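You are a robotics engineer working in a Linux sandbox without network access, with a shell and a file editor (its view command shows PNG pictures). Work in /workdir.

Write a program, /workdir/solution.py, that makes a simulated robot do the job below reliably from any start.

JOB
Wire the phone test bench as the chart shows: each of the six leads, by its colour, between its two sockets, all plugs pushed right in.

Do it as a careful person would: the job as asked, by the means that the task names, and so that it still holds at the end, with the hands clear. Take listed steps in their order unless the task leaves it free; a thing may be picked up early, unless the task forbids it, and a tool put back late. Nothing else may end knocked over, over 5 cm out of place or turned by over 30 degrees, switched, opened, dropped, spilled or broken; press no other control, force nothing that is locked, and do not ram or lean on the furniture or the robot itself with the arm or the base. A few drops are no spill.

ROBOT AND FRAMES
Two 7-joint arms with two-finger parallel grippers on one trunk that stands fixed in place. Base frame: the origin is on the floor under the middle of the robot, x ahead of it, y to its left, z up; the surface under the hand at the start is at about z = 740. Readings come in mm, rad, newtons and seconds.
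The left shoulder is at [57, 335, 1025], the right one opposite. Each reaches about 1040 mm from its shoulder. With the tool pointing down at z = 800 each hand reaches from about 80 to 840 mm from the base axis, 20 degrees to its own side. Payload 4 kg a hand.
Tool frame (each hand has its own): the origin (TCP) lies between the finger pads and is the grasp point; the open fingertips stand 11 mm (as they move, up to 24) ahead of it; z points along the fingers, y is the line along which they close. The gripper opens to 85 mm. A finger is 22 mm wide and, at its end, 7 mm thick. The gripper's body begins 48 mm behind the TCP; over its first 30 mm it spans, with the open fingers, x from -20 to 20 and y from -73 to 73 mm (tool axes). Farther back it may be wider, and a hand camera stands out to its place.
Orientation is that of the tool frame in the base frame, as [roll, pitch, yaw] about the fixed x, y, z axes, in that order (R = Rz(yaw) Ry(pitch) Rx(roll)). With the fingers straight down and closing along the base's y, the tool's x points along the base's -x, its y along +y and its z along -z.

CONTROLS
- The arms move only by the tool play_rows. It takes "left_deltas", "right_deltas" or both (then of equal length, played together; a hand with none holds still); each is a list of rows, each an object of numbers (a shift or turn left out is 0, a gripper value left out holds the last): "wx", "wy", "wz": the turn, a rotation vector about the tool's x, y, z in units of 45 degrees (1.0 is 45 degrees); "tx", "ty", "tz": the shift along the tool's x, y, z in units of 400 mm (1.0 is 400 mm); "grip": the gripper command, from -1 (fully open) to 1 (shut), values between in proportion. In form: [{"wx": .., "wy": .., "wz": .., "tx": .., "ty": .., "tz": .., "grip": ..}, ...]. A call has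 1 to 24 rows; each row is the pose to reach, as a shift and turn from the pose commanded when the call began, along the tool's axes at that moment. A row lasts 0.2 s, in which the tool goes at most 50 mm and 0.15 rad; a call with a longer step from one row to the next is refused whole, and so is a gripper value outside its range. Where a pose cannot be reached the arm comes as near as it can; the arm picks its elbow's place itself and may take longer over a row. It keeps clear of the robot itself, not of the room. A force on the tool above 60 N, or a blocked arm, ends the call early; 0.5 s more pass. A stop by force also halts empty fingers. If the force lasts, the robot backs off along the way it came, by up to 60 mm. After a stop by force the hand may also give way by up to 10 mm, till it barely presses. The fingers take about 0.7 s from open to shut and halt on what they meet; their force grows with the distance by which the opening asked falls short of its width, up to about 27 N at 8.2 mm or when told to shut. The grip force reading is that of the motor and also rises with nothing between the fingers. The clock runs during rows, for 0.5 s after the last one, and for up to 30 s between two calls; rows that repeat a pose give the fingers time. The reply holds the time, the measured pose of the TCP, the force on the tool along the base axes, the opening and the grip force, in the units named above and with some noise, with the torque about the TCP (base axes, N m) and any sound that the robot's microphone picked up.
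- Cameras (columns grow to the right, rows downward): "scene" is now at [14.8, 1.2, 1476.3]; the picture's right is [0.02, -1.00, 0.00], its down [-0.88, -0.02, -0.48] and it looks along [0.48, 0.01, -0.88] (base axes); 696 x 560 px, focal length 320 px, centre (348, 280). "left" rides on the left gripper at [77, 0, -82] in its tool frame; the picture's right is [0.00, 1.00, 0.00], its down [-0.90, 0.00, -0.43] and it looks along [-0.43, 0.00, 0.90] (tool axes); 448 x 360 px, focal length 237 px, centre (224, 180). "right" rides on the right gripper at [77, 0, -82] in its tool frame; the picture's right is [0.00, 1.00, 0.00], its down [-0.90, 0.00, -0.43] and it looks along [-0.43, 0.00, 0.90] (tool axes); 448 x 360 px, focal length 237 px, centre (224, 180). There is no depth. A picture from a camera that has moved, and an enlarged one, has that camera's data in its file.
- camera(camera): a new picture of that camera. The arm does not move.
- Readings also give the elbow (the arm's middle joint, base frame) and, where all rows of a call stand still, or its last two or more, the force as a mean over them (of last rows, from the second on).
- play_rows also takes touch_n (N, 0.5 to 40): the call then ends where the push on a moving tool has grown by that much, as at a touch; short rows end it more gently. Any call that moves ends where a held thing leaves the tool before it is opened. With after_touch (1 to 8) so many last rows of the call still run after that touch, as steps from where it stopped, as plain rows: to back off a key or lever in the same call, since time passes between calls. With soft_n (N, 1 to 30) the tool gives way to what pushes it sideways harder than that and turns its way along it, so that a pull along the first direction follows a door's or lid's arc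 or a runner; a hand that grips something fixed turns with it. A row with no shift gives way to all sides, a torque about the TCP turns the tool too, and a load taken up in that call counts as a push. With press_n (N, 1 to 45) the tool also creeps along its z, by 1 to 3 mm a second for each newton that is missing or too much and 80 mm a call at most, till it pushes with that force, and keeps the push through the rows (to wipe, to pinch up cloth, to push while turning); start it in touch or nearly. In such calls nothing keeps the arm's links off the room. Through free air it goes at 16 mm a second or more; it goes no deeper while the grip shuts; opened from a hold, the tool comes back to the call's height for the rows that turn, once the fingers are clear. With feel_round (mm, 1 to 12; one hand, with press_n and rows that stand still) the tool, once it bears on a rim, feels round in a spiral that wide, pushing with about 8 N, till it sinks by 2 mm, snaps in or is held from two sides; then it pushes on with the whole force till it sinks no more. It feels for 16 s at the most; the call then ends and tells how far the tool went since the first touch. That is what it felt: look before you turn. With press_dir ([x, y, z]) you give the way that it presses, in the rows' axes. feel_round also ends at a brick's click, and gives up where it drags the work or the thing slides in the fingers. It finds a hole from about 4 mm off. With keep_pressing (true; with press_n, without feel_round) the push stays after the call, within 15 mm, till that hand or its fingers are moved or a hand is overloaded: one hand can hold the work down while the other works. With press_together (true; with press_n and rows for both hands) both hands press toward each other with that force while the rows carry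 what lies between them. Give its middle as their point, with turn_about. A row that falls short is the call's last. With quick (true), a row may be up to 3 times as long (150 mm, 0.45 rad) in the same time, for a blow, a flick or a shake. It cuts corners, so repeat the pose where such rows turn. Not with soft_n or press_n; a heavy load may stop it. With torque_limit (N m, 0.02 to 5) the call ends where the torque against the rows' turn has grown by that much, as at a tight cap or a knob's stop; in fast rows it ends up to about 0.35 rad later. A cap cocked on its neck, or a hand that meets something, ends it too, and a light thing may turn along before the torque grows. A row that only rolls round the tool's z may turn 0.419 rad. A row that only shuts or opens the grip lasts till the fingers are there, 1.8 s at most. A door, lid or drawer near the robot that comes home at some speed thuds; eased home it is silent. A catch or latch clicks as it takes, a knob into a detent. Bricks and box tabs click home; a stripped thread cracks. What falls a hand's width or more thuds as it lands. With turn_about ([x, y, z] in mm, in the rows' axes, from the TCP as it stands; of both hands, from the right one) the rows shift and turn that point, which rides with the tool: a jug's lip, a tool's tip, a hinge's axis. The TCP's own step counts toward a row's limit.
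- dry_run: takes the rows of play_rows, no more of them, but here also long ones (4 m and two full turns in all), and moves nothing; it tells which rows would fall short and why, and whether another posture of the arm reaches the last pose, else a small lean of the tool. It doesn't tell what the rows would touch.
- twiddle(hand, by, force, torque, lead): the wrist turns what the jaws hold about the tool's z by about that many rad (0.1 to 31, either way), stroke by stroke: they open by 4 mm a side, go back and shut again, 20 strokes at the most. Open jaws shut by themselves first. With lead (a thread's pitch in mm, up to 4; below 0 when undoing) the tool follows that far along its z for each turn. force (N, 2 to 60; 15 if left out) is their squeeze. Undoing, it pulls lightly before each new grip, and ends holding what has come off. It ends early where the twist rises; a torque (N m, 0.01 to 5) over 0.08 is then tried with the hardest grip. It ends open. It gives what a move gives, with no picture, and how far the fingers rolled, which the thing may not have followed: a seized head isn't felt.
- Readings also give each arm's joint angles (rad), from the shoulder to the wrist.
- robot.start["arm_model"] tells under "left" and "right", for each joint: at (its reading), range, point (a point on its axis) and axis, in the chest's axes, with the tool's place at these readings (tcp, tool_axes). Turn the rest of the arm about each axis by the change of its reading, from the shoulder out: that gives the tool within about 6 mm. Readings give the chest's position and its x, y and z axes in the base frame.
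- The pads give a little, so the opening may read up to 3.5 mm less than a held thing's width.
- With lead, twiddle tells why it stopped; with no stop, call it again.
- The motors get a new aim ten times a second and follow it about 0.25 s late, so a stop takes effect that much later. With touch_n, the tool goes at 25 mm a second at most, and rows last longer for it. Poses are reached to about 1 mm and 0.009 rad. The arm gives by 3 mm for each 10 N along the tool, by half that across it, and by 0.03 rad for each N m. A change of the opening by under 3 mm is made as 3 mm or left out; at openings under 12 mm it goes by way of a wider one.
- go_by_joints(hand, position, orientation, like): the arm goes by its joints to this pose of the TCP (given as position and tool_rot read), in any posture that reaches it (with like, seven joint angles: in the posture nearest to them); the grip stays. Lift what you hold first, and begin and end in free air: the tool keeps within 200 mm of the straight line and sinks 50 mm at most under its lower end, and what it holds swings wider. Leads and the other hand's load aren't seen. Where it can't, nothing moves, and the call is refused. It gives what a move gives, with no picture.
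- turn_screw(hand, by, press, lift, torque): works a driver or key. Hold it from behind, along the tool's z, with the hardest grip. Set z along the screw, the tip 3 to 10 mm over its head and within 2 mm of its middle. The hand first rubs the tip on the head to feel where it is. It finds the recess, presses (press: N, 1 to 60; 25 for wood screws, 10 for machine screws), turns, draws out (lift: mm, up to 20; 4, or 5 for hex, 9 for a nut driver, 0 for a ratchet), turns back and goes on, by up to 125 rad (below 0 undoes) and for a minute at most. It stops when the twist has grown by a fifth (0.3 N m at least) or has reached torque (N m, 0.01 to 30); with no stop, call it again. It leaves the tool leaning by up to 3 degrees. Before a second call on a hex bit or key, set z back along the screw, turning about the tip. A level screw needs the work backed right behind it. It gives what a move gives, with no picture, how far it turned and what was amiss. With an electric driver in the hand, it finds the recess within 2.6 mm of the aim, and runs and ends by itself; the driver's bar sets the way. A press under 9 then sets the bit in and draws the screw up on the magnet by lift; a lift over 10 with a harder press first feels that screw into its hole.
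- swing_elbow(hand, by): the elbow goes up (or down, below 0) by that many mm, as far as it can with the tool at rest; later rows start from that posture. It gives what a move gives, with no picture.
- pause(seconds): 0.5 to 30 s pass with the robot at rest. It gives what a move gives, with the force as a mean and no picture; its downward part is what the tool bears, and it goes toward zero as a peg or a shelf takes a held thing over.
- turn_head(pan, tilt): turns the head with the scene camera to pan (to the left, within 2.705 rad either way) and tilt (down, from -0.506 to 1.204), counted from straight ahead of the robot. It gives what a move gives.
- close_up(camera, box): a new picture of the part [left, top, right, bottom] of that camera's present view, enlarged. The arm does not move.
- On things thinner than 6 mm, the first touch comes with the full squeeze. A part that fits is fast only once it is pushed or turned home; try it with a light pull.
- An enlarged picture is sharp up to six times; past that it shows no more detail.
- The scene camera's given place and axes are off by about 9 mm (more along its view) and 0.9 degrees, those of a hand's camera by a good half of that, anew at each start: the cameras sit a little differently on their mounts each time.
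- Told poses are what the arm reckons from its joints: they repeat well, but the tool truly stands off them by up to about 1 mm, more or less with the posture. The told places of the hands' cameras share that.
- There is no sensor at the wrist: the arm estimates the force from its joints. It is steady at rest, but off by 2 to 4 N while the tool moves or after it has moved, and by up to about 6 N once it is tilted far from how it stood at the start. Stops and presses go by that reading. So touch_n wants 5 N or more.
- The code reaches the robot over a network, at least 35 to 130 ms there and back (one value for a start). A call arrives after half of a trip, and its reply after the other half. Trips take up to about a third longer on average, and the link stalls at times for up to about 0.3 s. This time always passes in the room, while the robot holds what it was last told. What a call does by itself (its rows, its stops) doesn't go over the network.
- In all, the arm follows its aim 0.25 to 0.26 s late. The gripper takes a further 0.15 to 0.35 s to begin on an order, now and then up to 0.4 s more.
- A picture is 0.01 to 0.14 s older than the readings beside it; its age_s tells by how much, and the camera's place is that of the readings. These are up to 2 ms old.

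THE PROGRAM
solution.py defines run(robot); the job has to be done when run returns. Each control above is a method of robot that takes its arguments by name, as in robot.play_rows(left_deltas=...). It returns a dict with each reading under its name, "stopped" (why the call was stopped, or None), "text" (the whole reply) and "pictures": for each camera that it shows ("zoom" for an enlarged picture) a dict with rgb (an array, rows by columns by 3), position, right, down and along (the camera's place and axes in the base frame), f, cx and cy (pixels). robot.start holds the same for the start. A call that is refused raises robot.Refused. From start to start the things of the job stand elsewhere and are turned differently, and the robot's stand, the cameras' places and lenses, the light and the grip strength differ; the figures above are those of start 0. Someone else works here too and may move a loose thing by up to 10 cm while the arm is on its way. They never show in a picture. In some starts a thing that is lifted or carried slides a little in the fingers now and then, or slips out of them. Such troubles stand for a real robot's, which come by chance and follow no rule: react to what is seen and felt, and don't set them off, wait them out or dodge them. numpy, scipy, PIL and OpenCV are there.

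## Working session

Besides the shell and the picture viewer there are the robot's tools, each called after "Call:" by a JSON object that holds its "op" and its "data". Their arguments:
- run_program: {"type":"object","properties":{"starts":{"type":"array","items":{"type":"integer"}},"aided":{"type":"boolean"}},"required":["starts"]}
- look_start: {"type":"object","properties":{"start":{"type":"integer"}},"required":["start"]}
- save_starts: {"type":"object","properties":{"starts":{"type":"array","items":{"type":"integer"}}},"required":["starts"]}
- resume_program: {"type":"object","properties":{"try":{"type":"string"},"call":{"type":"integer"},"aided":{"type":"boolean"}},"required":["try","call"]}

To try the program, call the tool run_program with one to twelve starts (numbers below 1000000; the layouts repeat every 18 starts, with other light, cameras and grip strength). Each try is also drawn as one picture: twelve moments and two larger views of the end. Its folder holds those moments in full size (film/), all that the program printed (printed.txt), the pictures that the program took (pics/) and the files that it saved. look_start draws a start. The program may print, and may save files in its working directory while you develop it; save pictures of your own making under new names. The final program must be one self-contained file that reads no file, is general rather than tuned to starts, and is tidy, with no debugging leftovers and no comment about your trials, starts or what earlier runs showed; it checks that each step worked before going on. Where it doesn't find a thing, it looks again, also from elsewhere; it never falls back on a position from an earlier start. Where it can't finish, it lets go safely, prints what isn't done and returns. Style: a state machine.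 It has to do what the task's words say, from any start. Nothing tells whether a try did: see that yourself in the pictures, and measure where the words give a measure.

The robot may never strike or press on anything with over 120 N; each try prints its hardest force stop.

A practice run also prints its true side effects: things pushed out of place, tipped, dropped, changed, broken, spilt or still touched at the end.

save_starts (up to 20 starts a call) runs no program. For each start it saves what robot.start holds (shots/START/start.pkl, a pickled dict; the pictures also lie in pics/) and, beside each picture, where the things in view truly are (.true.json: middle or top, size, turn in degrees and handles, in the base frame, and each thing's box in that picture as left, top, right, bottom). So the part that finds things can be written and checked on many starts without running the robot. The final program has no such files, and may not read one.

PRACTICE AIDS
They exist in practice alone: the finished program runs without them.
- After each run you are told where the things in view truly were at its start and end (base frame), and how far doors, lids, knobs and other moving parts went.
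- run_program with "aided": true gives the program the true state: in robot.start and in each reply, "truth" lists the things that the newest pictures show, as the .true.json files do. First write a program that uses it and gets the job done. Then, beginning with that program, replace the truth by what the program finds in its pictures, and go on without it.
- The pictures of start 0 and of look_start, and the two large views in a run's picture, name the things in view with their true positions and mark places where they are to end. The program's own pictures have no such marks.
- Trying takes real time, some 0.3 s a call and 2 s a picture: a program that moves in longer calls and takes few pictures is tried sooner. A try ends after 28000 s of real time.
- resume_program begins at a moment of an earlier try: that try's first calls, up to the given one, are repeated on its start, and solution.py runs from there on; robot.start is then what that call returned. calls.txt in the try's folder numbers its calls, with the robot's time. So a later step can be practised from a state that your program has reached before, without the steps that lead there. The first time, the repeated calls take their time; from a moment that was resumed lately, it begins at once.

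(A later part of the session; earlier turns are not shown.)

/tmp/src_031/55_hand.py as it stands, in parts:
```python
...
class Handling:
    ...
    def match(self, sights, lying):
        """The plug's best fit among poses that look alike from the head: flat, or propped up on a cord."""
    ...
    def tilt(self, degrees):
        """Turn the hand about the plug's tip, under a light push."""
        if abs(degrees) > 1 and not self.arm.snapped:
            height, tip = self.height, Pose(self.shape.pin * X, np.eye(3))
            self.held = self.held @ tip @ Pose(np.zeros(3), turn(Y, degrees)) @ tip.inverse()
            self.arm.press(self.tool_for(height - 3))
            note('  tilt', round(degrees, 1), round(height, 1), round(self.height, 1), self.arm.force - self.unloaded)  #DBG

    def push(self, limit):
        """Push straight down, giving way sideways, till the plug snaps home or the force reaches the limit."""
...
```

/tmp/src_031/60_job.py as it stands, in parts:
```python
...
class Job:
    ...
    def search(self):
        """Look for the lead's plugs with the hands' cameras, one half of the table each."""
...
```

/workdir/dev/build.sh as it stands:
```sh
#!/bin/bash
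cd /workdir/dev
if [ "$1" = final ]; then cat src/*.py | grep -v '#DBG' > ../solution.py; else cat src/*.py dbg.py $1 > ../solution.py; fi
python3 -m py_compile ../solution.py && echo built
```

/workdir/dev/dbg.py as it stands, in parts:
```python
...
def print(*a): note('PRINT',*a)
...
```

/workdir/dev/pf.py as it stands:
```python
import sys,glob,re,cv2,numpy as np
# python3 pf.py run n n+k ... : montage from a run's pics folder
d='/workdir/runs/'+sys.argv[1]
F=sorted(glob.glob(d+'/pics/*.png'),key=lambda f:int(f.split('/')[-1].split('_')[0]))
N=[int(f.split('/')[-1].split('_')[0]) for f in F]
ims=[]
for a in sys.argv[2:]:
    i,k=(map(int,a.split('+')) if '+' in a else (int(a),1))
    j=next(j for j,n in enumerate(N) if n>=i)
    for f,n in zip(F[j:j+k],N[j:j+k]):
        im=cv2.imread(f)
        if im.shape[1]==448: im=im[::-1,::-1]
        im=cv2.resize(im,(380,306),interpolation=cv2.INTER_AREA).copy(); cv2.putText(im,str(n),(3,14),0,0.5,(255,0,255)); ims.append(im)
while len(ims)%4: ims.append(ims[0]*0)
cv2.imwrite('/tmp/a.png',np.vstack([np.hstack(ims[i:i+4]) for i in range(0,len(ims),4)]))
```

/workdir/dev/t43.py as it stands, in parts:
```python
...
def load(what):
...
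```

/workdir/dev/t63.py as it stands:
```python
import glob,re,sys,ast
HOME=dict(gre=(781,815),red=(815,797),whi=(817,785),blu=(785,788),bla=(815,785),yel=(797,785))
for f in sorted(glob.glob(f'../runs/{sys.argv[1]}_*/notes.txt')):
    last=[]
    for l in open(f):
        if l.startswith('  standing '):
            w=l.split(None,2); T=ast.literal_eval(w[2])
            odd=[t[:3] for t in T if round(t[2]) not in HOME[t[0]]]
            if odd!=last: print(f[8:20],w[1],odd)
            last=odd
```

View /tmp/a.png

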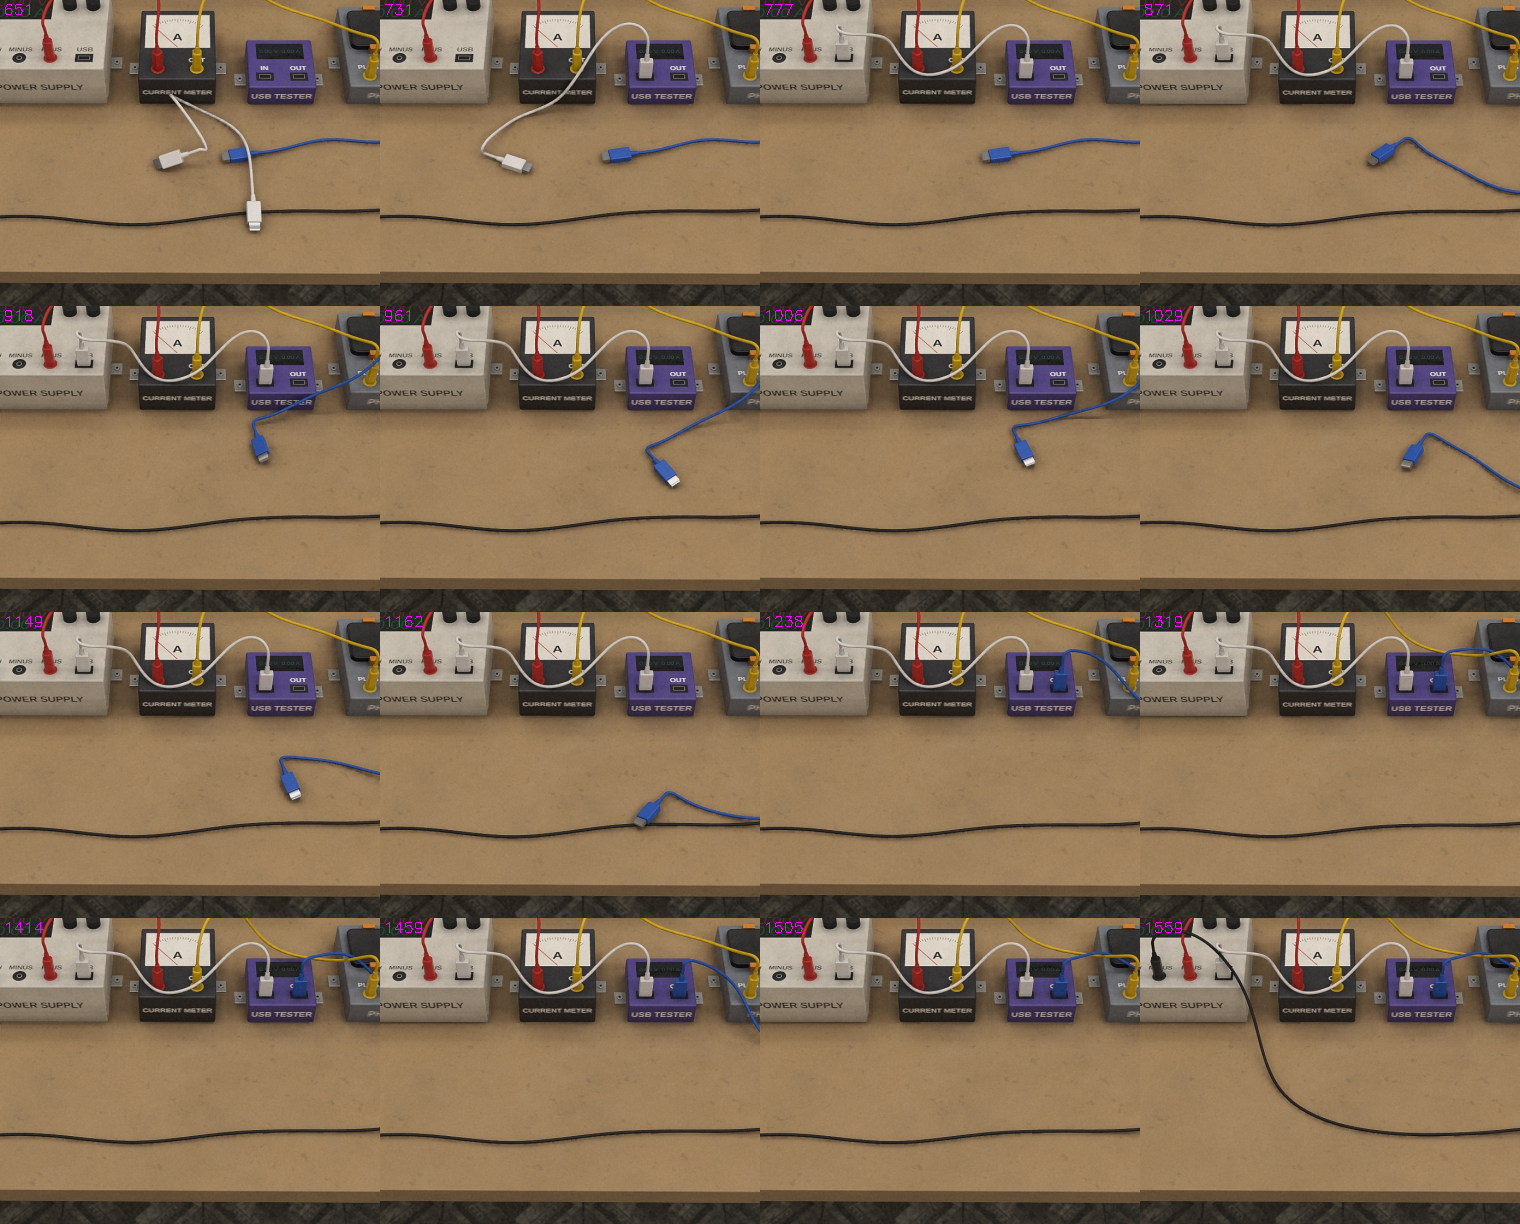

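```bash
cd /workdir/dev; ls ../runs/031_start107/pics/*.png | sed 's/.*\///; s/_.*//' | sort -n | awk '($1>777&&$1<868)||($1>1029&&$1<1146)||($1>1238&&$1<1502)' | tr '\n' ' '; python3 pf.py 031_start107 778+10 1239+10
```

```text
781 783 786 790 799 800 819 835 846 858 1033 1035 1038 1042 1050 1051 1068 1070 1075 1076 1095 1114 1125 1136 1242 1244 1247 1251 1258 1259 1287 1305 1316 1317 1318 1319 1323 1325 1328 1332 1340 1341 1359 1378 1389 1401 1411 1412 1413 1414 1421 1423 1431 1432 1456 1457 1458 1459 1463 1465 1468 1472 1479 1480 
```

View /tmp/a.png

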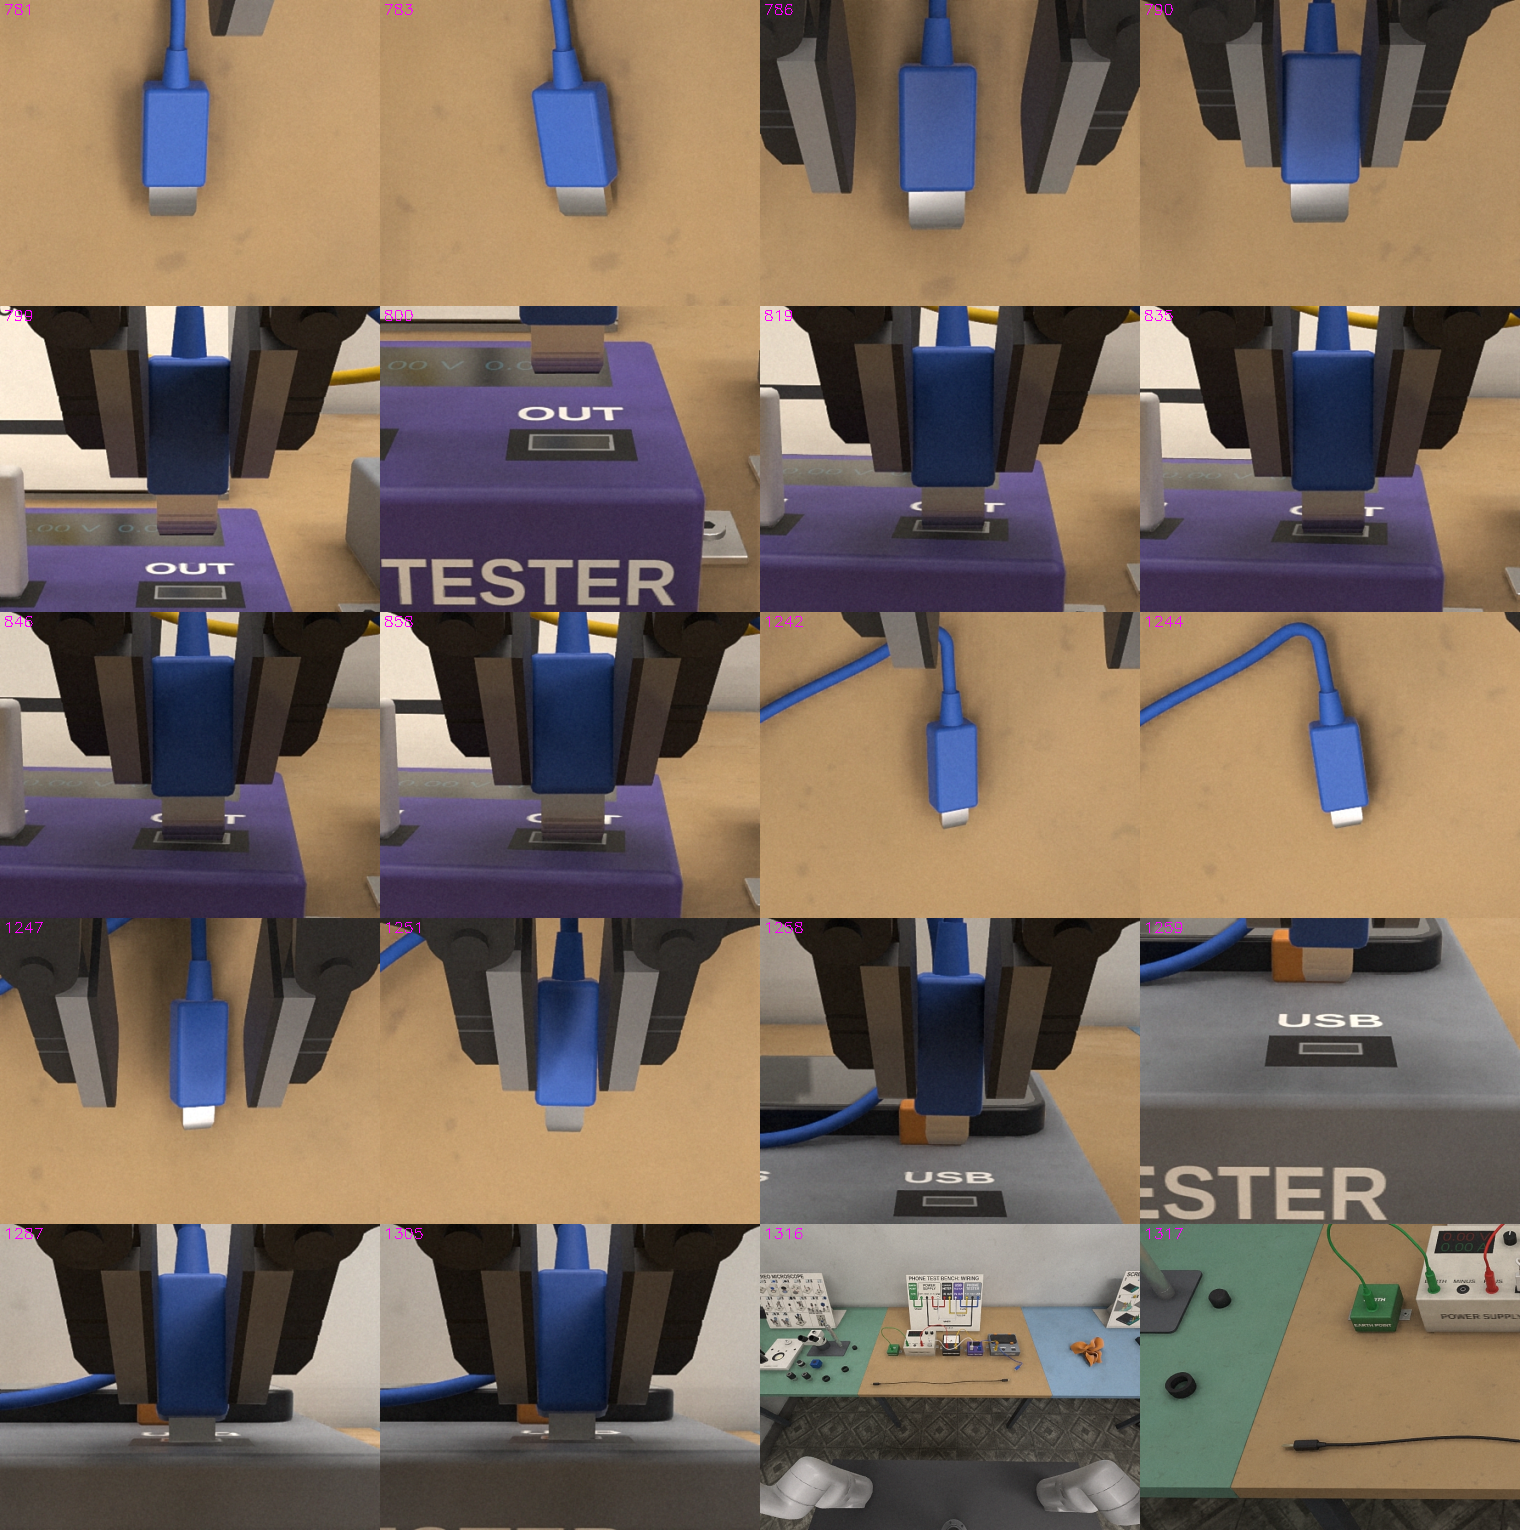

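```bash
cd /workdir/dev; ./build.sh; rm -rf /tmp/src_032; cp -r src /tmp/src_032
```

```text
built
```

Call:
{"op": "run_program", "data": {"starts": [107,115], "aided": true}}

```text
start 107: the program ran to its end; ended at 1995 s after 1203 calls; force stops 0; side effects: none; picture: runs/032_start107/film.png
truly, at the start (base frame, mm): black lead middle [519.0, 66.0, 742.0]; black plug middle [505.0, 385.0, 745.0], turned 2.0 degrees; black plug middle [531.0, -254.0, 745.0], turned -178.0 degrees; green lead middle [543.0, 247.0, 743.0]; green plug middle [550.0, 396.0, 745.0], turned -3.0 degrees; green plug middle [534.0, 97.0, 745.0], turned 177.0 degrees; white lead middle [587.0, -173.0, 742.0]; white plug middle [596.0, 18.0, 744.0], turned -3.0 degrees; white plug middle [576.0, -365.0, 744.0], turned 177.0 degrees; red lead middle [665.0, 176.0, 743.0]; red plug middle [660.0, 335.0, 745.0], turned 1.0 degrees; red plug middle [667.0, 16.0, 745.0], turned -179.0 degrees; blue lead middle [639.0, -234.0, 742.0]; blue plug middle [607.0, -60.0, 746.0], turned 12.0 degrees; blue plug middle [668.0, -408.0, 744.0], turned -169.0 degrees; yellow lead middle [656.0, -2.0, 742.0]
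truly, at the end (base frame, mm): black lead middle [700.0, -26.0, 805.0]; black plug middle [710.0, 207.0, 815.0], turned 90.0 degrees; black plug middle [710.0, -265.0, 785.0], turned 90.0 degrees; green lead middle [721.0, 313.0, 872.0]; green plug middle [710.0, 335.0, 781.0], turned 91.0 degrees; green plug middle [710.0, 245.0, 815.0], turned 116.0 degrees; white lead middle [709.0, 12.0, 828.0]; white plug middle [710.0, -94.0, 785.0], turned -90.0 degrees; white plug middle [710.0, 128.0, 817.0], turned 90.0 degrees; red lead middle [745.0, 98.0, 868.0]; red plug middle [710.0, 169.0, 815.0], turned 90.0 degrees; red plug middle [710.0, 39.0, 797.0], turned 134.0 degrees; blue lead middle [753.0, -231.0, 812.0]; blue plug middle [711.0, -135.0, 785.0], turned 90.0 degrees; blue plug middle [711.0, -319.0, 789.0], turned 90.0 degrees; yellow lead middle [755.0, -106.0, 830.0]

start 115: the program ran to its end; ended at 1296 s after 707 calls; force stops 0; side effects: none; picture: runs/032_start115/film.png
truly, at the start (base frame, mm): black lead middle [380.0, -36.0, 742.0]; black plug middle [377.0, 284.0, 745.0], turned 0.0 degrees; black plug middle [381.0, -355.0, 745.0], turned -180.0 degrees; green lead middle [444.0, 254.0, 743.0]; green plug middle [459.0, 402.0, 745.0], turned -6.0 degrees; green plug middle [428.0, 105.0, 745.0], turned 174.0 degrees; white lead middle [521.0, -215.0, 742.0]; white plug middle [527.0, -24.0, 744.0], turned 5.0 degrees; white plug middle [492.0, -405.0, 744.0], turned 169.0 degrees; red lead middle [541.0, 298.0, 743.0]; red plug middle [573.0, 454.0, 745.0], turned -12.0 degrees; red plug middle [506.0, 142.0, 745.0], turned 168.0 degrees; blue lead middle [470.0, -88.0, 742.0]; blue plug middle [465.0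, 89.0, 744.0], turned 1.0 degrees; blue plug middle [473.0, -264.0, 744.0], turned -179.0 degrees; yellow lead middle [567.0, -54.0, 742.0]
truly, at the end (base frame, mm): black lead middle [599.0, -29.0, 805.0]; black plug middle [610.0, 207.0, 815.0], turned 90.0 degrees; black plug middle [610.0, -265.0, 785.0], turned 21.0 degrees; green lead middle [627.0, 310.0, 870.0]; green plug middle [610.0, 335.0, 781.0], turned 90.0 degrees; green plug middle [610.0, 245.0, 815.0], turned 92.0 degrees; white lead middle [622.0, 19.0, 838.0]; white plug middle [610.0, 128.0, 817.0], turned 90.0 degrees; white plug middle [610.0, -94.0, 785.0], turned 90.0 degrees; red lead middle [641.0, 117.0, 864.0]; red plug middle [610.0, 169.0, 815.0], turned 116.0 degrees; red plug middle [610.0, 39.0, 797.0], turned 91.0 degrees; blue lead middle [635.0, -223.0, 866.0]; blue plug middle [610.0, -136.0, 785.0], turned 89.0 degrees; blue plug middle [612.0, -319.0, 789.0], turned 90.0 degrees; yellow lead middle [651.0, -98.0, 813.0]
```

```bash
cd /workdir/dev; grep -n -E '^==|TROUBLE|lay' ../runs/032_start107/notes.txt | cut -c1-150; python3 t63.py 032; grep -A28 '== blue phone usb' ../runs/032_start115/notes.txt | cut -c1-170
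```

```text
5:== red supply plus left 30 2.0 [-50.57 345.17   5.5 ] 90 floor 0.8 call 51 95.4
10:  lay [-209.11   74.44    5.  ] 0 0 66
36:== red meter in left 30 2.9 [-161.37   59.62    5.5 ] -170 floor 0.8 call 109 211.4
76:== yellow phone plus right 37 1.5 [ -51.57 -217.09    5.5 ] -90 floor 0.8 call 170 302.6
81:  lay [-169.04   26.95    5.  ] 0 70 185
105:== yellow meter out right 45 0.9 [-174.51   58.9     5.5 ] 135 floor 0.8 call 229 420.2
130:== white supply usb right 45 1.1 [-112.67   30.93    4.45] 85 floor 0.8 call 275 488.3
157:== unplug white call 320 557.7
161:  lay [-237.9   -43.47    5.  ] 0 0 329
205:== white tester in left 30 2.5 [-193.68  -73.62    4.45] -155 floor 4.4 call 386 673.8
209:TROUBLE the white plug lies awkwardly 395
212:== unplug white call 399 693.1
216:  lay [-237.9   -43.47    5.  ] 0 0 408
238:== white tester in left 30 3.2 [-195.11  -67.57    4.45] -160 floor 4.4 call 443 783.0
242:TROUBLE the white plug lies awkwardly 452
245:== unplug white call 456 801.4
252:== blue tester out right 45 0.9 [-105.03  -47.38    4.45] 100 floor 0.8 call 478 848.2
257:  lay [-171.08 -341.96    5.  ] 0 35 493
344:== blue phone usb right 37 1.5 [-151.78 -375.1     4.45] -140 floor 0.8 call 600 1020.8
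395:== green supply earth left 45 0.6 [-177.87   87.17    5.5 ] -95 floor 4.4 call 674 1142.5
428:== green earth point left 30 2.3 [-129.09  386.87    5.5 ] 165 floor 0.8 call 726 1220.3
451:== white tester in left 30 3.2 [-195.11  -67.57    4.45] -160 floor 4.4 call 770 1303.1
455:TROUBLE the white plug lies awkwardly 779
458:== white tester in right 45 0.9 [-103.32   21.75    4.45] 65 floor 0.8 call 783 1321.9
462:TROUBLE the white plug lies awkwardly 792
465:== tug white right [-126.99  -43.25   24.3 ] -160 call 797 1348.8
470:== white tester in right 45 0.9 [-102.43   23.52    4.45] 75 floor 0.8 call 809 1372.1
474:TROUBLE the white plug lies awkwardly 818
477:== tug white right [-66.66 -46.27  24.3 ] -151 call 823 1397.6
482:== white tester in left 30 2.0 [-229.19  -85.61    4.45] -160 floor 0.8 call 836 1422.3
486:TROUBLE the white plug lies awkwardly 845
489:== white tester in left 45 1.3 [-112.65   28.63    4.45] -20 floor 0.8 call 849 1441.5
555:== white supply usb right 30 1.7 [-236.54  -95.55    4.45] -165 floor 0.8 call 934 1566.2
634:TROUBLE the white plug does not go home in supply usb 1025
638:== white supply usb left 45 0.6 [-236.19  -95.34    4.45] -135 floor 0.8 call 1038 1722.1
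663:== black supply minus left 45 1.1 [-205.67  395.21    5.5 ] 90 floor 0.8 call 1084 1797.0
688:== black phone minus right 45 1.2 [-179.44 -259.06    5.5 ] -85 floor 0.8 call 1128 1878.6
032_start107 671 [('blu', -319, 789.0)]
032_start115 520 [('blu', -319, 789.0)]
== blue phone usb right 45 1.6 [-147.23 -321.08    4.45] -160 floor 0.8 call 435 791.7
  fine [-146.83 -320.2     4.42] [-0.02 -0.09  1.  ] 0.78 moved [ 0.4   0.88 -0.03] flat 4.508110065182677 0.78
  replanned ('right', 45, 1.1630945414330252)
  grip 45 1.2 13.3 [ 0.29 -0.16 -0.  ] 0.82 None [ 5.46  0.   35.45] roll -2 0
  hold [ 1.25 -0.7   0.  ] -1.1 13.3 [ 1.3  1.2 -2.2]
  arch 141 141 None [ 2.4 -1.3 -1.1]
  crowd 0 1
  hold [0.   0.16 0.  ] -1.0 13.3 [ 2.4 -1.2 -0.1]
  socket [-0.29 -0.38 -0.  ] 0.86
  rim 1.34 [ 3.5 -0.4 -0.4]
  poke 6.5 1.22 [-0.6 -1.1  9.7]
  poke 10.0 2.75 [-0.9 -0.6 13.1]
  found 0 0.0 -1.8
  tilt -1.2 4.0 4.1 [-1.   0.8  7.3]
  push 0.1 [-4.2   0.22  0.06] [-1.5  0.5  8.8] False
  push -1.4 [-4.24  0.22 -0.  ] [-2.1  0.6 10.5] False
  push -2.9 [-4.11  0.25 -0.4 ] [-2.7  0.8 13.3] False
  push -4.4 [-3.75  0.15 -1.16] [-2.8  0.9 14.5] False
  push -5.9 [-3.62  0.15 -1.55] [-2.   0.8 15.8] False
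  push -7.4 [-3.11  0.01 -2.17] [-1.6  0.5 17.8] False
  push -8.9 [-2.83  0.04 -2.5 ] [-1.8  0.6 19.3] False
  eased 3.1 0.27
  hold [-0.5  0.   0. ] -1.0 13.0 [ 7.  -0.1 -0.8]
  wiggle Y -4 3.6 [-1.  -1.  15.5] False
  wiggle Y 0 0.5 [1.2 0.8 9.1] True
  push -3.5 [-0.45  0.3  -2.25] [1.9 0.7 5.6] True
  push -5.0 [-0.47  0.35 -2.28] [0.5 0.5 9.1] True
  push -6.5 [-0.42  0.35 -2.24] [-0.2  0.6 10.5] True
  push -8.0 [-0.51  0.38 -2.26] [-1.7  0.4 13.9] True
```

```bash
cd /workdir/dev; grep -A45 '== blue phone usb' ../runs/032_start115/notes.txt | tail -17 | cut -c1-220; cat > /tmp/t.py <<'EOF'
import pickle,sys
L=pickle.load(open('/workdir/runs/032_start115/log.pkl','rb'))['log']
last=None
for i,(n,k,r) in enumerate(L):
    if isinstance(r,dict) and r.get('truth') and i>440:
        T=r['truth']; T=T['things'] if isinstance(T,dict) else T
        for t in T:
            if t['name']=='blue plug' and t['centre'][1]<-250:
                s={k:v for k,v in t.items() if 'box' not in k and k!='name'}
                if s!=last: print(i,n,s)
                last=s
EOF
python3 /tmp/t.py | cut -c1-260
```

```text
  push -9.5 [-0.55  0.28 -2.32] [-2.2  0.5 15.6] True
  eased 0.6 0.04
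  hold [-0.5  0.   0. ] -1.0 13.0 [ 6.  -0.2 -1.3]
  wiggle Y -7 1.3 [-0.9 -1.2 18.5] True
  wiggle Y 0 0.9 [-2.3  1.1 17. ] True
  wiggle X 4 0.8 [-4.  3. 18.] True
  wiggle X 0 0.8 [-1.1  0.1 16.8] True
  wiggle Y 7 0.7 [-3.5  0.3 17.3] True
  wiggle Y 0 0.9 [-1.8  0.3 16.5] True
  wiggle X -4 0.7 [-0.3 -0.1 17.2] True
  push -3.3 [-1.07 -0.01 -1.88] [2.9 2.  7.7] True
  push -4.8 [-0.97 -0.01 -1.78] [2.2 2.1 9.4] True
  push -6.3 [-1.02  0.02 -1.84] [ 1.6  2.  11.3] True
  push -7.8 [-1.11  0.05 -1.85] [ 0.2  2.1 14.6] True
  push -9.3 [-1.03  0.05 -1.78] [-0.3  1.8 16.1] True
  push -10.8 [-1.02 -0.06 -1.8 ] [-1.6  1.5 19.7] True
  push -12.3 [-1.07 -0.04 -1.86] [-2.3  1.3 21.7] True
441 play_rows {'centre': [475.0, -316.0, 744.0], 'size': [13.0, 9.0, 42.0], 'yaw': 110.0, 'tilt': 90, 'foot_top_z': [740.0, 749.0]}
449 play_rows {'centre': [475.0, -316.0, 745.0], 'size': [13.0, 9.0, 42.0], 'yaw': 111.0, 'tilt': 90, 'foot_top_z': [740.0, 749.0]}
450 play_rows {'centre': [475.0, -316.0, 795.0], 'size': [13.0, 9.0, 42.0], 'yaw': 111.0, 'tilt': 90, 'foot_top_z': [790.0, 800.0]}
452 play_rows {'centre': [529.0, -314.0, 806.0], 'size': [13.0, 9.0, 42.0], 'yaw': 99.0, 'tilt': 45, 'foot_top_z': [788.0, 824.0]}
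453 play_rows {'centre': [581.0, -318.0, 815.0], 'size': [13.0, 9.0, 42.0], 'yaw': 88.0, 'tilt': 0, 'foot_top_z': [795.0, 836.0]}
454 play_rows {'centre': [581.0, -319.0, 956.0], 'size': [13.0, 9.0, 42.0], 'yaw': 88.0, 'tilt': 0, 'foot_top_z': [936.0, 977.0]}
455 play_rows {'centre': [581.0, -319.0, 956.0], 'size': [13.0, 9.0, 42.0], 'yaw': 88.0, 'tilt': 0, 'foot_top_z': [935.0, 977.0]}
456 play_rows {'centre': [581.0, -319.0, 815.0], 'size': [13.0, 9.0, 42.0], 'yaw': 88.0, 'tilt': 0, 'foot_top_z': [794.0, 836.0]}
457 play_rows {'centre': [611.0, -319.0, 807.0], 'size': [13.0, 9.0, 42.0], 'yaw': 88.0, 'tilt': 0, 'foot_top_z': [786.0, 828.0]}
460 play_rows {'centre': [612.0, -323.0, 802.0], 'size': [13.0, 9.0, 42.0], 'yaw': 88.0, 'tilt': 0, 'foot_top_z': [781.0, 822.0]}
461 play_rows {'centre': [612.0, -323.0, 795.0], 'size': [13.0, 9.0, 42.0], 'yaw': 88.0, 'tilt': 0, 'foot_top_z': [774.0, 816.0]}
462 play_rows {'centre': [612.0, -323.0, 795.0], 'size': [13.0, 9.0, 42.0], 'yaw': 89.0, 'tilt': 0, 'foot_top_z': [774.0, 816.0]}
463 play_rows {'centre': [612.0, -323.0, 798.0], 'size': [13.0, 9.0, 42.0], 'yaw': 89.0, 'tilt': 0, 'foot_top_z': [777.0, 818.0]}
464 play_rows {'centre': [612.0, -319.0, 797.0], 'size': [13.0, 9.0, 42.0], 'yaw': 89.0, 'tilt': 0, 'foot_top_z': [777.0, 818.0]}
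465 play_rows {'centre': [612.0, -319.0, 793.0], 'size': [13.0, 9.0, 42.0], 'yaw': 89.0, 'tilt': 4, 'foot_top_z': [772.0, 814.0]}
466 play_rows {'centre': [612.0, -319.0, 792.0], 'size': [13.0, 9.0, 42.0], 'yaw': 89.0, 'tilt': 6, 'foot_top_z': [771.0, 813.0]}
467 play_rows {'centre': [612.0, -319.0, 792.0], 'size': [13.0, 9.0, 42.0], 'yaw': 89.0, 'tilt': 5, 'foot_top_z': [771.0, 813.0]}
470 play_rows {'centre': [612.0, -319.0, 792.0], 'size': [13.0, 9.0, 42.0], 'yaw': 89.0, 'tilt': 6, 'foot_top_z': [771.0, 813.0]}
471 play_rows {'centre': [613.0, -319.0, 792.0], 'size': [13.0, 9.0, 42.0], 'yaw': 90.0, 'tilt': 7, 'foot_top_z': [771.0, 813.0]}
472 play_rows {'centre': [613.0, -319.0, 792.0], 'size': [13.0, 9.0, 42.0], 'yaw': 90.0, 'tilt': 8, 'foot_top_z': [770.0, 813.0]}
473 play_rows {'centre': [613.0, -319.0, 791.0], 'size': [13.0, 9.0, 42.0], 'yaw': 90.0, 'tilt': 9, 'foot_top_z': [770.0, 813.0]}
475 play_rows {'centre': [614.0, -319.0, 791.0], 'size': [13.0, 9.0, 42.0], 'yaw': 90.0, 'tilt': 10, 'foot_top_z': [770.0, 813.0]}
477 play_rows {'centre': [612.0, -319.0, 791.0], 'size': [13.0, 9.0, 42.0], 'yaw': 90.0, 'tilt': 6, 'foot_top_z': [770.0, 812.0]}
478 play_rows {'centre': [613.0, -319.0, 788.0], 'size': [13.0, 9.0, 42.0], 'yaw': 90.0, 'tilt': 10, 'foot_top_z': [767.0, 810.0]}
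483 play_rows {'centre': [613.0, -319.0, 788.0], 'size': [13.0, 9.0, 42.0], 'yaw': 90.0, 'tilt': 9, 'foot_top_z': [767.0, 810.0]}
484 play_rows {'centre': [613.0, -319.0, 788.0], 'size': [13.0, 9.0, 42.0], 'yaw': 90.0, 'tilt': 10, 'foot_top_z': [767.0, 810.0]}
486 play_rows {'centre': [611.0, -319.0, 788.0], 'size': [13.0, 9.0, 42.0], 'yaw': 90.0, 'tilt': 2, 'foot_top_z': [767.0, 809.0]}
487 play_rows {'centre': [613.0, -319.0, 788.0], 'size': [13.0, 9.0, 42.0], 'yaw': 90.0, 'tilt': 9, 'foot_top_z': [767.0, 809.0]}
488 play_rows {'centre': [613.0, -319.0, 788.0], 'size': [13.0, 9.0, 42.0], 'yaw': 94.0, 'tilt': 9, 'foot_top_z': [767.0, 809.0]}
489 play_rows {'centre': [613.0, -319.0, 788.0], 'size': [13.0, 9.0, 42.0], 'yaw': 90.0, 'tilt': 9, 'foot_top_z': [767.0, 809.0]}
490 play_rows {'centre': [615.0, -319.0, 788.0], 'size': [13.0, 9.0, 42.0], 'yaw': 90.0, 'tilt': 16, 'foot_top_z': [767.0, 809.0]}
491 play_rows {'centre': [613.0, -319.0, 788.0], 'size': [13.0, 9.0, 42.0], 'yaw': 90.0, 'tilt': 9, 'foot_top_z': [767.0, 809.0]}
492 play_rows {'centre': [613.0, -319.0, 788.0], 'size': [13.0, 9.0, 42.0], 'yaw': 86.0, 'tilt': 9, 'foot_top_z': [767.0, 809.0]}
493 play_rows {'centre': [613.0, -319.0, 788.0], 'size': [13.0, 9.0, 42.0], 'yaw': 90.0, 'tilt': 9, 'foot_top_z': [767.0, 810.0]}
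499 play_rows {'centre': [613.0, -319.0, 788.0], 'size': [13.0, 9.0, 42.0], 'yaw': 90.0, 'tilt': 8, 'foot_top_z': [767.0, 809.0]}
500 play_rows {'centre': [613.0, -319.0, 788.0], 'size': [13.0, 9.0, 42.0], 'yaw': 90.0, 'tilt': 9, 'foot_top_z': [767.0, 809.0]}
501 play_rows {'centre': [613.0, -319.0, 788.0], 'size': [13.0, 9.0, 42.0], 'yaw': 90.0, 'tilt': 9, 'foot_top_z': [767.0, 810.0]}
503 play_rows {'centre': [611.0, -319.0, 788.0], 'size': [13.0, 9.0, 42.0], 'yaw': 90.0, 'tilt': 4, 'foot_top_z': [767.0, 809.0]}
504 play_rows {'centre': [612.0, -319.0, 788.0], 'size': [13.0, 9.0, 42.0], 'yaw': 90.0, 'tilt': 8, 'foot_top_z': [767.0, 809.0]}
505 play_rows {'centre': [613.0, -319.0, 788.0], 'size': [13.0, 9.0, 42.0], 'yaw': 90.0, 'tilt': 8, 'foot_top_z': [767.0, 809.0]}
509 play_rows {'centre': [612.0, -319.0, 788.0], 'size': [13.0, 9.0, 42.0], 'yaw': 90.0, 'tilt': 8, 'foot_top_z': [767.0, 809.0]}
513 play_rows {'centre': [613.0, -319.0, 788.0], 'size': [13.0, 9.0, 42.0], 'yaw': 90.0, 'tilt': 9, 'foot_top_z': [767.0, 810.0]}
515 play_rows {'centre': [612.0, -319.0, 789.0], 'size': [13.0, 9.0, 42.0], 'yaw': 90.0, 'tilt': 5, 'foot_top_z': [767.0, 810.0]}
```

```bash
cd /workdir/dev; cat > t65.py <<'EOF'
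import pickle,sys,glob,re,numpy as np
# true tilt of each plug as it is pushed, let go, and at the end
for d in sorted(sum([glob.glob(f'/workdir/runs/{r}_start*') for r in sys.argv[2:]],[])):
    P=pickle.load(open(d+'/log.pkl','rb')); L=P['log']; o=P['origin']; ox=round(o[0]/10)*10; oy=round(o[1]/50)*50
    N=open(d+'/notes.txt').read()
    S={'pu':('blue',-319),'to':('blue',-136),'ti':('white',-94),'su':('white',128)}[sys.argv[1]]
    seq=[]
    for i,(n,k,r) in enumerate(L):
        if isinstance(r,dict) and r.get('truth'):
            T=r['truth']; T=T['things'] if isinstance(T,dict) else T
            for t in T:
                c=t['centre']
                if t['name']==S[0]+' plug' and abs(c[1]-oy-S[1])<6 and abs(c[0]-ox)<8 and 775<c[2]<(830 if S[1]==128 else 800):
                    s=(int(c[0]-ox),int(c[2]),t.get('tilt',0))
                    if not seq or seq[-1][1]!=s: seq.append((i,s))
    if not seq: print(d[-12:],'-'); continue
    print(d[-12:],ox,' '.join(f'{s[0]:+d}/{s[1]%100}/{s[2]}' for i,s in seq[:2]),'... max tilt',max(s[2] for i,s in seq),'last',' '.join(f'{s[0]:+d}/{s[1]%100}/{s[2]}' for i,s in seq[-3:]))
EOF
python3 t65.py pu 029 030 032
```

```text
/029_start81 610 +1/96/1 +1/95/1 ... max tilt 11 last +2/88/7 +2/88/6 +1/88/3
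/029_start82 610 +3/96/1 +4/95/1 ... max tilt 1 last +0/91/1 +0/88/1 +0/88/0
/029_start83 560 +2/95/1 +1/97/1 ... max tilt 6 last +1/88/5 +2/88/6 +1/88/3
/029_start84 660 -1/96/1 +0/95/1 ... max tilt 1 last +0/88/0 +0/88/1 +0/88/0
/029_start85 710 -1/95/1 -1/96/1 ... max tilt 4 last -1/88/4 -1/88/2 +0/88/1
/029_start87 560 +0/96/1 +0/95/1 ... max tilt 10 last +3/88/9 +1/89/4 +0/89/4
/029_start88 560 +2/95/0 +2/97/0 ... max tilt 11 last +3/88/9 +3/88/10 +2/89/5
/029_start89 710 -2/98/0 -2/96/0 ... max tilt 1 last +0/88/0 +0/88/1 +0/88/0
/029_start90 510 -2/98/1 -2/96/1 ... max tilt 2 last +0/91/2 +0/88/1 +0/88/0
/029_start91 510 +1/95/0 +2/95/0 ... max tilt 2 last +0/88/1 +1/88/2 +0/88/0
/029_start92 710 +3/95/1 +3/96/1 ... max tilt 6 last +1/88/2 +1/88/1 +0/88/1
/029_start93 610 +2/95/1 +1/97/1 ... max tilt 9 last +2/88/8 +3/88/9 +2/89/5
030_start100 610 +6/96/1 +6/95/2 ... max tilt 2 last +0/92/2 +0/88/2 +0/88/1
030_start101 560 +1/95/1 +1/97/1 ... max tilt 2 last +0/88/1 +1/88/2 +0/88/1
030_start102 660 +0/96/1 +1/95/1 ... max tilt 2 last +0/88/1 +1/88/2 +0/88/1
030_start103 710 -2/97/1 -2/95/1 ... max tilt 3 last +0/88/2 +0/88/1 +0/88/0
030_start104 510 +0/96/0 +0/95/0 ... max tilt 3 last +1/88/2 +1/88/3 +0/88/1
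030_start105 560 +0/96/0 +1/95/0 ... max tilt 5 last +1/91/4 +2/88/5 +1/88/3
/030_start94 560 +0/96/7 +0/95/7 ... max tilt 9 last +1/92/3 +1/88/4 +1/88/2
/030_start95 510 -1/96/1 -1/95/1 ... max tilt 3 last +1/88/2 +1/88/3 +1/88/1
/030_start96 560 +1/96/0 +1/95/0 ... max tilt 4 last +1/88/3 +1/88/4 +1/88/2
/030_start97 610 -1/96/0 -1/95/0 ... max tilt 2 last +0/88/0 +0/88/1 +0/88/0
/030_start98 510 +1/96/13 +1/95/13 ... max tilt 34 last +2/88/5 +2/88/6 +1/88/3
/030_start99 610 +0/96/1 +0/95/1 ... max tilt 1 last +0/88/0 +0/88/1 +0/88/0
032_start107 710 +2/95/1 +2/95/0 ... max tilt 13 last +2/88/7 +3/88/8 +1/89/4
032_start115 610 +2/95/0 +2/98/0 ... max tilt 16 last +2/88/8 +3/88/9 +2/89/5
```

```bash
cd /workdir/dev; for s in to ti su; do echo $s; python3 t65.py $s 029 030 032 | awk '{print $3,$8,$NF}' | tr '\n' '|'; echo; done; grep -h -A14 '== blue phone usb' ../runs/029_start8[1278]/notes.txt ../runs/030_start10[03]/notes.txt | grep -E 'found|tilt|rim' | tr '\n' '|'
```

```text
to
+0/94/1 1 +0/85/0|-1/94/0 2 +0/85/0|+1/94/1 2 +0/85/0|-3/95/4 11 +0/85/1|+1/94/1 10 +1/85/2|-1/95/1 2 +0/85/0|-1/95/9 11 +0/85/1|-2/96/0 3 +0/85/0|-1/96/1 6 +1/85/2|+1/94/2 2 +0/85/0|+1/94/0 2 +1/85/2|+0/94/1 1 +0/85/0|+0/94/1 1 +0/85/0|+0/94/1 1 +0/85/0|-1/95/1 1 +0/85/0|-2/97/0 3 +0/85/0|+2/94/1 12 +0/85/2|-1/95/0 1 +0/85/0|-1/95/1 1 +0/85/0|-1/95/0 3 +0/85/1|+0/94/3 3 +0/85/1|-1/95/1 2 +0/85/0|-1/96/1 3 +0/85/1|-1/94/1 3 +0/85/0|+1/94/1 10 +1/85/2|+1/94/0 1 +0/85/0|
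ti
+1/94/1 16 +1/85/2|-1/94/1 2 +0/85/0|-1/94/1 2 +0/85/0|+1/95/6 16 +1/85/3|+0/95/1 1 +0/85/0|+0/94/0 2 +0/85/1|+0/94/3 3 +0/85/1|-3/97/0 2 +0/85/0|+0/95/1 6 +0/85/1|+0/95/1 3 +0/85/1|+1/94/1 11 +1/85/3|-1/95/3 3 +0/85/0|+0/95/5 13 +1/85/4|+0/95/1 1 +0/85/0|+0/95/9 15 +0/85/0|-1/95/2 5 +0/85/1|-1/96/11 11 +1/85/2|-1/96/1 1 +0/85/0|-1/95/2 2 +0/85/0|+0/94/1 4 +0/85/1|+0/94/1 2 +0/85/0|-1/95/3 3 +0/85/1|+1/95/0 5 +1/85/3|-2/95/3 3 +0/85/0|+1/94/2 12 +0/85/2|-1/94/1 1 +0/85/0|
su
+0/27/2 4 +0/17/0|+0/26/1 3 +0/17/1|+0/26/0 1 +0/17/0|-2/28/1 3 +0/17/0|+0/27/0 5 +0/17/1|-1/27/1 2 +0/17/0|+0/27/1 2 +0/17/1|-2/28/1 5 +0/17/0|-1/27/1 1 +0/17/0|-1/27/4 4 +0/17/1|+0/26/2 3 +0/17/1|+0/26/3 3 +0/17/0|+0/26/0 1 +0/17/0|+1/26/1 1 +0/17/0|+0/26/1 3 +0/17/1|-1/28/4 4 +0/17/1|+0/26/1 3 +0/17/1|-1/27/1 1 +0/17/0|-1/27/2 2 +0/17/0|+0/27/0 3 +0/17/0|+3/27/0 1 +0/17/0|-1/28/1 1 +0/17/0|-1/28/2 2 +0/17/0|-1/27/0 1 +0/17/0|+1/26/0 15 +0/17/0|+0/26/1 2 +0/17/0|
  rim -0.16 [-0.9 -1.7  1. ]|  found 0 0.0 -1.3|  rim -0.29 [-3.  -4.4  0.4]|  found 0 0.0 -0.9|  rim 0.08 [ 0.1 -1.1  0.7]|  found 0 0.0 -2.1|  tilt -1.8 4.0 4.0 [0.3 0.  6.8]|  rim 0.25 [ 0.4  0.9 -0.8]|  found -1.5 0.0 -3.5|  tilt -5.0 3.9 4.4 [-1. -1.  8.]|  rim -0.5 [-0.1 -0.3  1.3]|  found 0 0.0 -0.5|  rim -1.73 [ 3.2  1.5 -1.7]|  found 0 0.0 -0.6|
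```

```bash
cd /workdir/dev; cat > t66.py <<'EOF'
import pickle,sys,glob,re,numpy as np
# per insertion: kind, lean, found offset, lateral drift in the first push, jam
rows=[]
for d in sorted(sum([glob.glob(f'/workdir/runs/{r}_start*') for r in sys.argv[1:]],[])):
    N=open(d+'/notes.txt').read()
    for blk in re.split(r'\n(?===)',N):
        m=re.match(r'== (\w+) (\w+ \w+) (left|right) (\d+)',blk)
        if not m or m[1] in('unplug','tug','doubt'): continue
        f=re.search(r'  found (\S+) (\S+) (\S+)\n(  tilt.*\n)?((?:  push.*\n)+)',blk)
        if not f: continue
        kind='C' if m[2]=='phone usb' else 'A' if m[2] in('supply usb','tester in','tester out') else 'B'
        P=[]
        for l in f[5].splitlines():
            v=[float(x) for x in re.findall(r'-?\d+\.\d*(?:e-?\d+)?|-?\d+',l)]
            P.append(v+[l.endswith('True')])
        P=np.array(P,float)
        g=re.search(r'  grip (\d+)',blk)
        rows.append((kind,int(g[1]) if g else 0,float(f[1]),float(f[3]),P[-1,3],P[-1,4],P[-1,6],P[-1,-1],-P[-1,1]))
for k in 'BAC':
    R=np.array([r[1:] for r in rows if r[0]==k])
    print(k,len(R),'jam',int((R[:,6]==0).sum()))
    off=R[:,2]-R[:,1]
    for name,sel in (('ok',R[:,6]==1),('jam',R[:,6]==0)):
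        print('  ',name,'poke',R[sel,1].mean().round(2),'drift at poke',np.percentile(off[sel],[10,50,90]).round(1),'drift in push',np.percentile(R[sel,3],[10,50,90]).round(1),'fx',np.percentile(R[sel,4],[10,50,90]).round(1))
    for lean in (30,37,45,53,61):
        s=R[:,0]==lean
        if s.sum(): print('   lean',lean,s.sum(),'jam',int((R[s,6]==0).sum()),'drift poke',np.median(off[s]).round(1),'push',np.median(R[s,3]).round(1))
    print('   pokes',{float(a):(int((R[:,1]==a).sum()),int(((R[:,1]==a)&(R[:,6]==0)).sum())) for a in np.unique(R[:,1])})
EOF
python3 t66.py 028 029 030 032
```

```text
B 307 jam 54
   ok poke 0.09 drift at poke [-1.8 -0.8  0. ] drift in push [-0.9 -0.2  0.1] fx [-4.1 -2.7 -0.9]
   jam poke -0.1 drift at poke [-1.6 -0.9 -0.1] drift in push [-2.4 -1.  -0. ] fx [-4.8 -3.6 -0.7]
   lean 30 30 jam 3 drift poke -0.9 push -0.1
   lean 37 54 jam 7 drift poke -0.8 push -0.2
   lean 45 201 jam 37 drift poke -0.8 push -0.3
   lean 53 17 jam 6 drift poke -0.6 push -0.2
   lean 61 5 jam 1 drift poke -0.2 push -0.0
   pokes {-3.0: (5, 3), -1.5: (10, 4), 0.0: (261, 41), 1.5: (29, 5), 2.3: (2, 1)}
A 118 jam 28
   ok poke -0.09 drift at poke [-1.  -0.4  0.2] drift in push [-1.1 -0.3  0. ] fx [-3.8 -2.7 -1. ]
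   jam poke 0.0 drift at poke [-1.6 -0.6 -0.1] drift in push [-3.1 -1.2 -0. ] fx [-4.8 -3.2 -1.8]
   lean 30 10 jam 4 drift poke -0.4 push -0.1
   lean 37 11 jam 5 drift poke -0.7 push -0.2
   lean 45 82 jam 17 drift poke -0.4 push -0.4
   lean 53 11 jam 2 drift poke -0.9 push -0.2
   lean 61 4 jam 0 drift poke -0.2 push -0.1
   pokes {-3.0: (1, 0), -1.5: (5, 1), 0.0: (110, 26), 0.8: (1, 0), 1.5: (1, 1)}
C 39 jam 9
   ok poke -0.1 drift at poke [-0.9 -0.4  0.2] drift in push [-1.  -0.3  0.2] fx [-4.5 -3.  -1.5]
   jam poke -0.67 drift at poke [-3.3 -2.  -1.5] drift in push [-4.1 -3.6 -2.5] fx [-2.4 -0.8  1. ]
   lean 37 5 jam 1 drift poke -0.4 push -0.7
   lean 45 18 jam 4 drift poke -0.6 push -0.6
   lean 53 7 jam 3 drift poke -1.3 push -1.1
   lean 61 9 jam 1 drift poke -0.4 push 0.2
   pokes {-3.0: (1, 1), -1.5: (7, 2), 0.0: (29, 6), 1.5: (1, 0), 3.0: (1, 0)}
```

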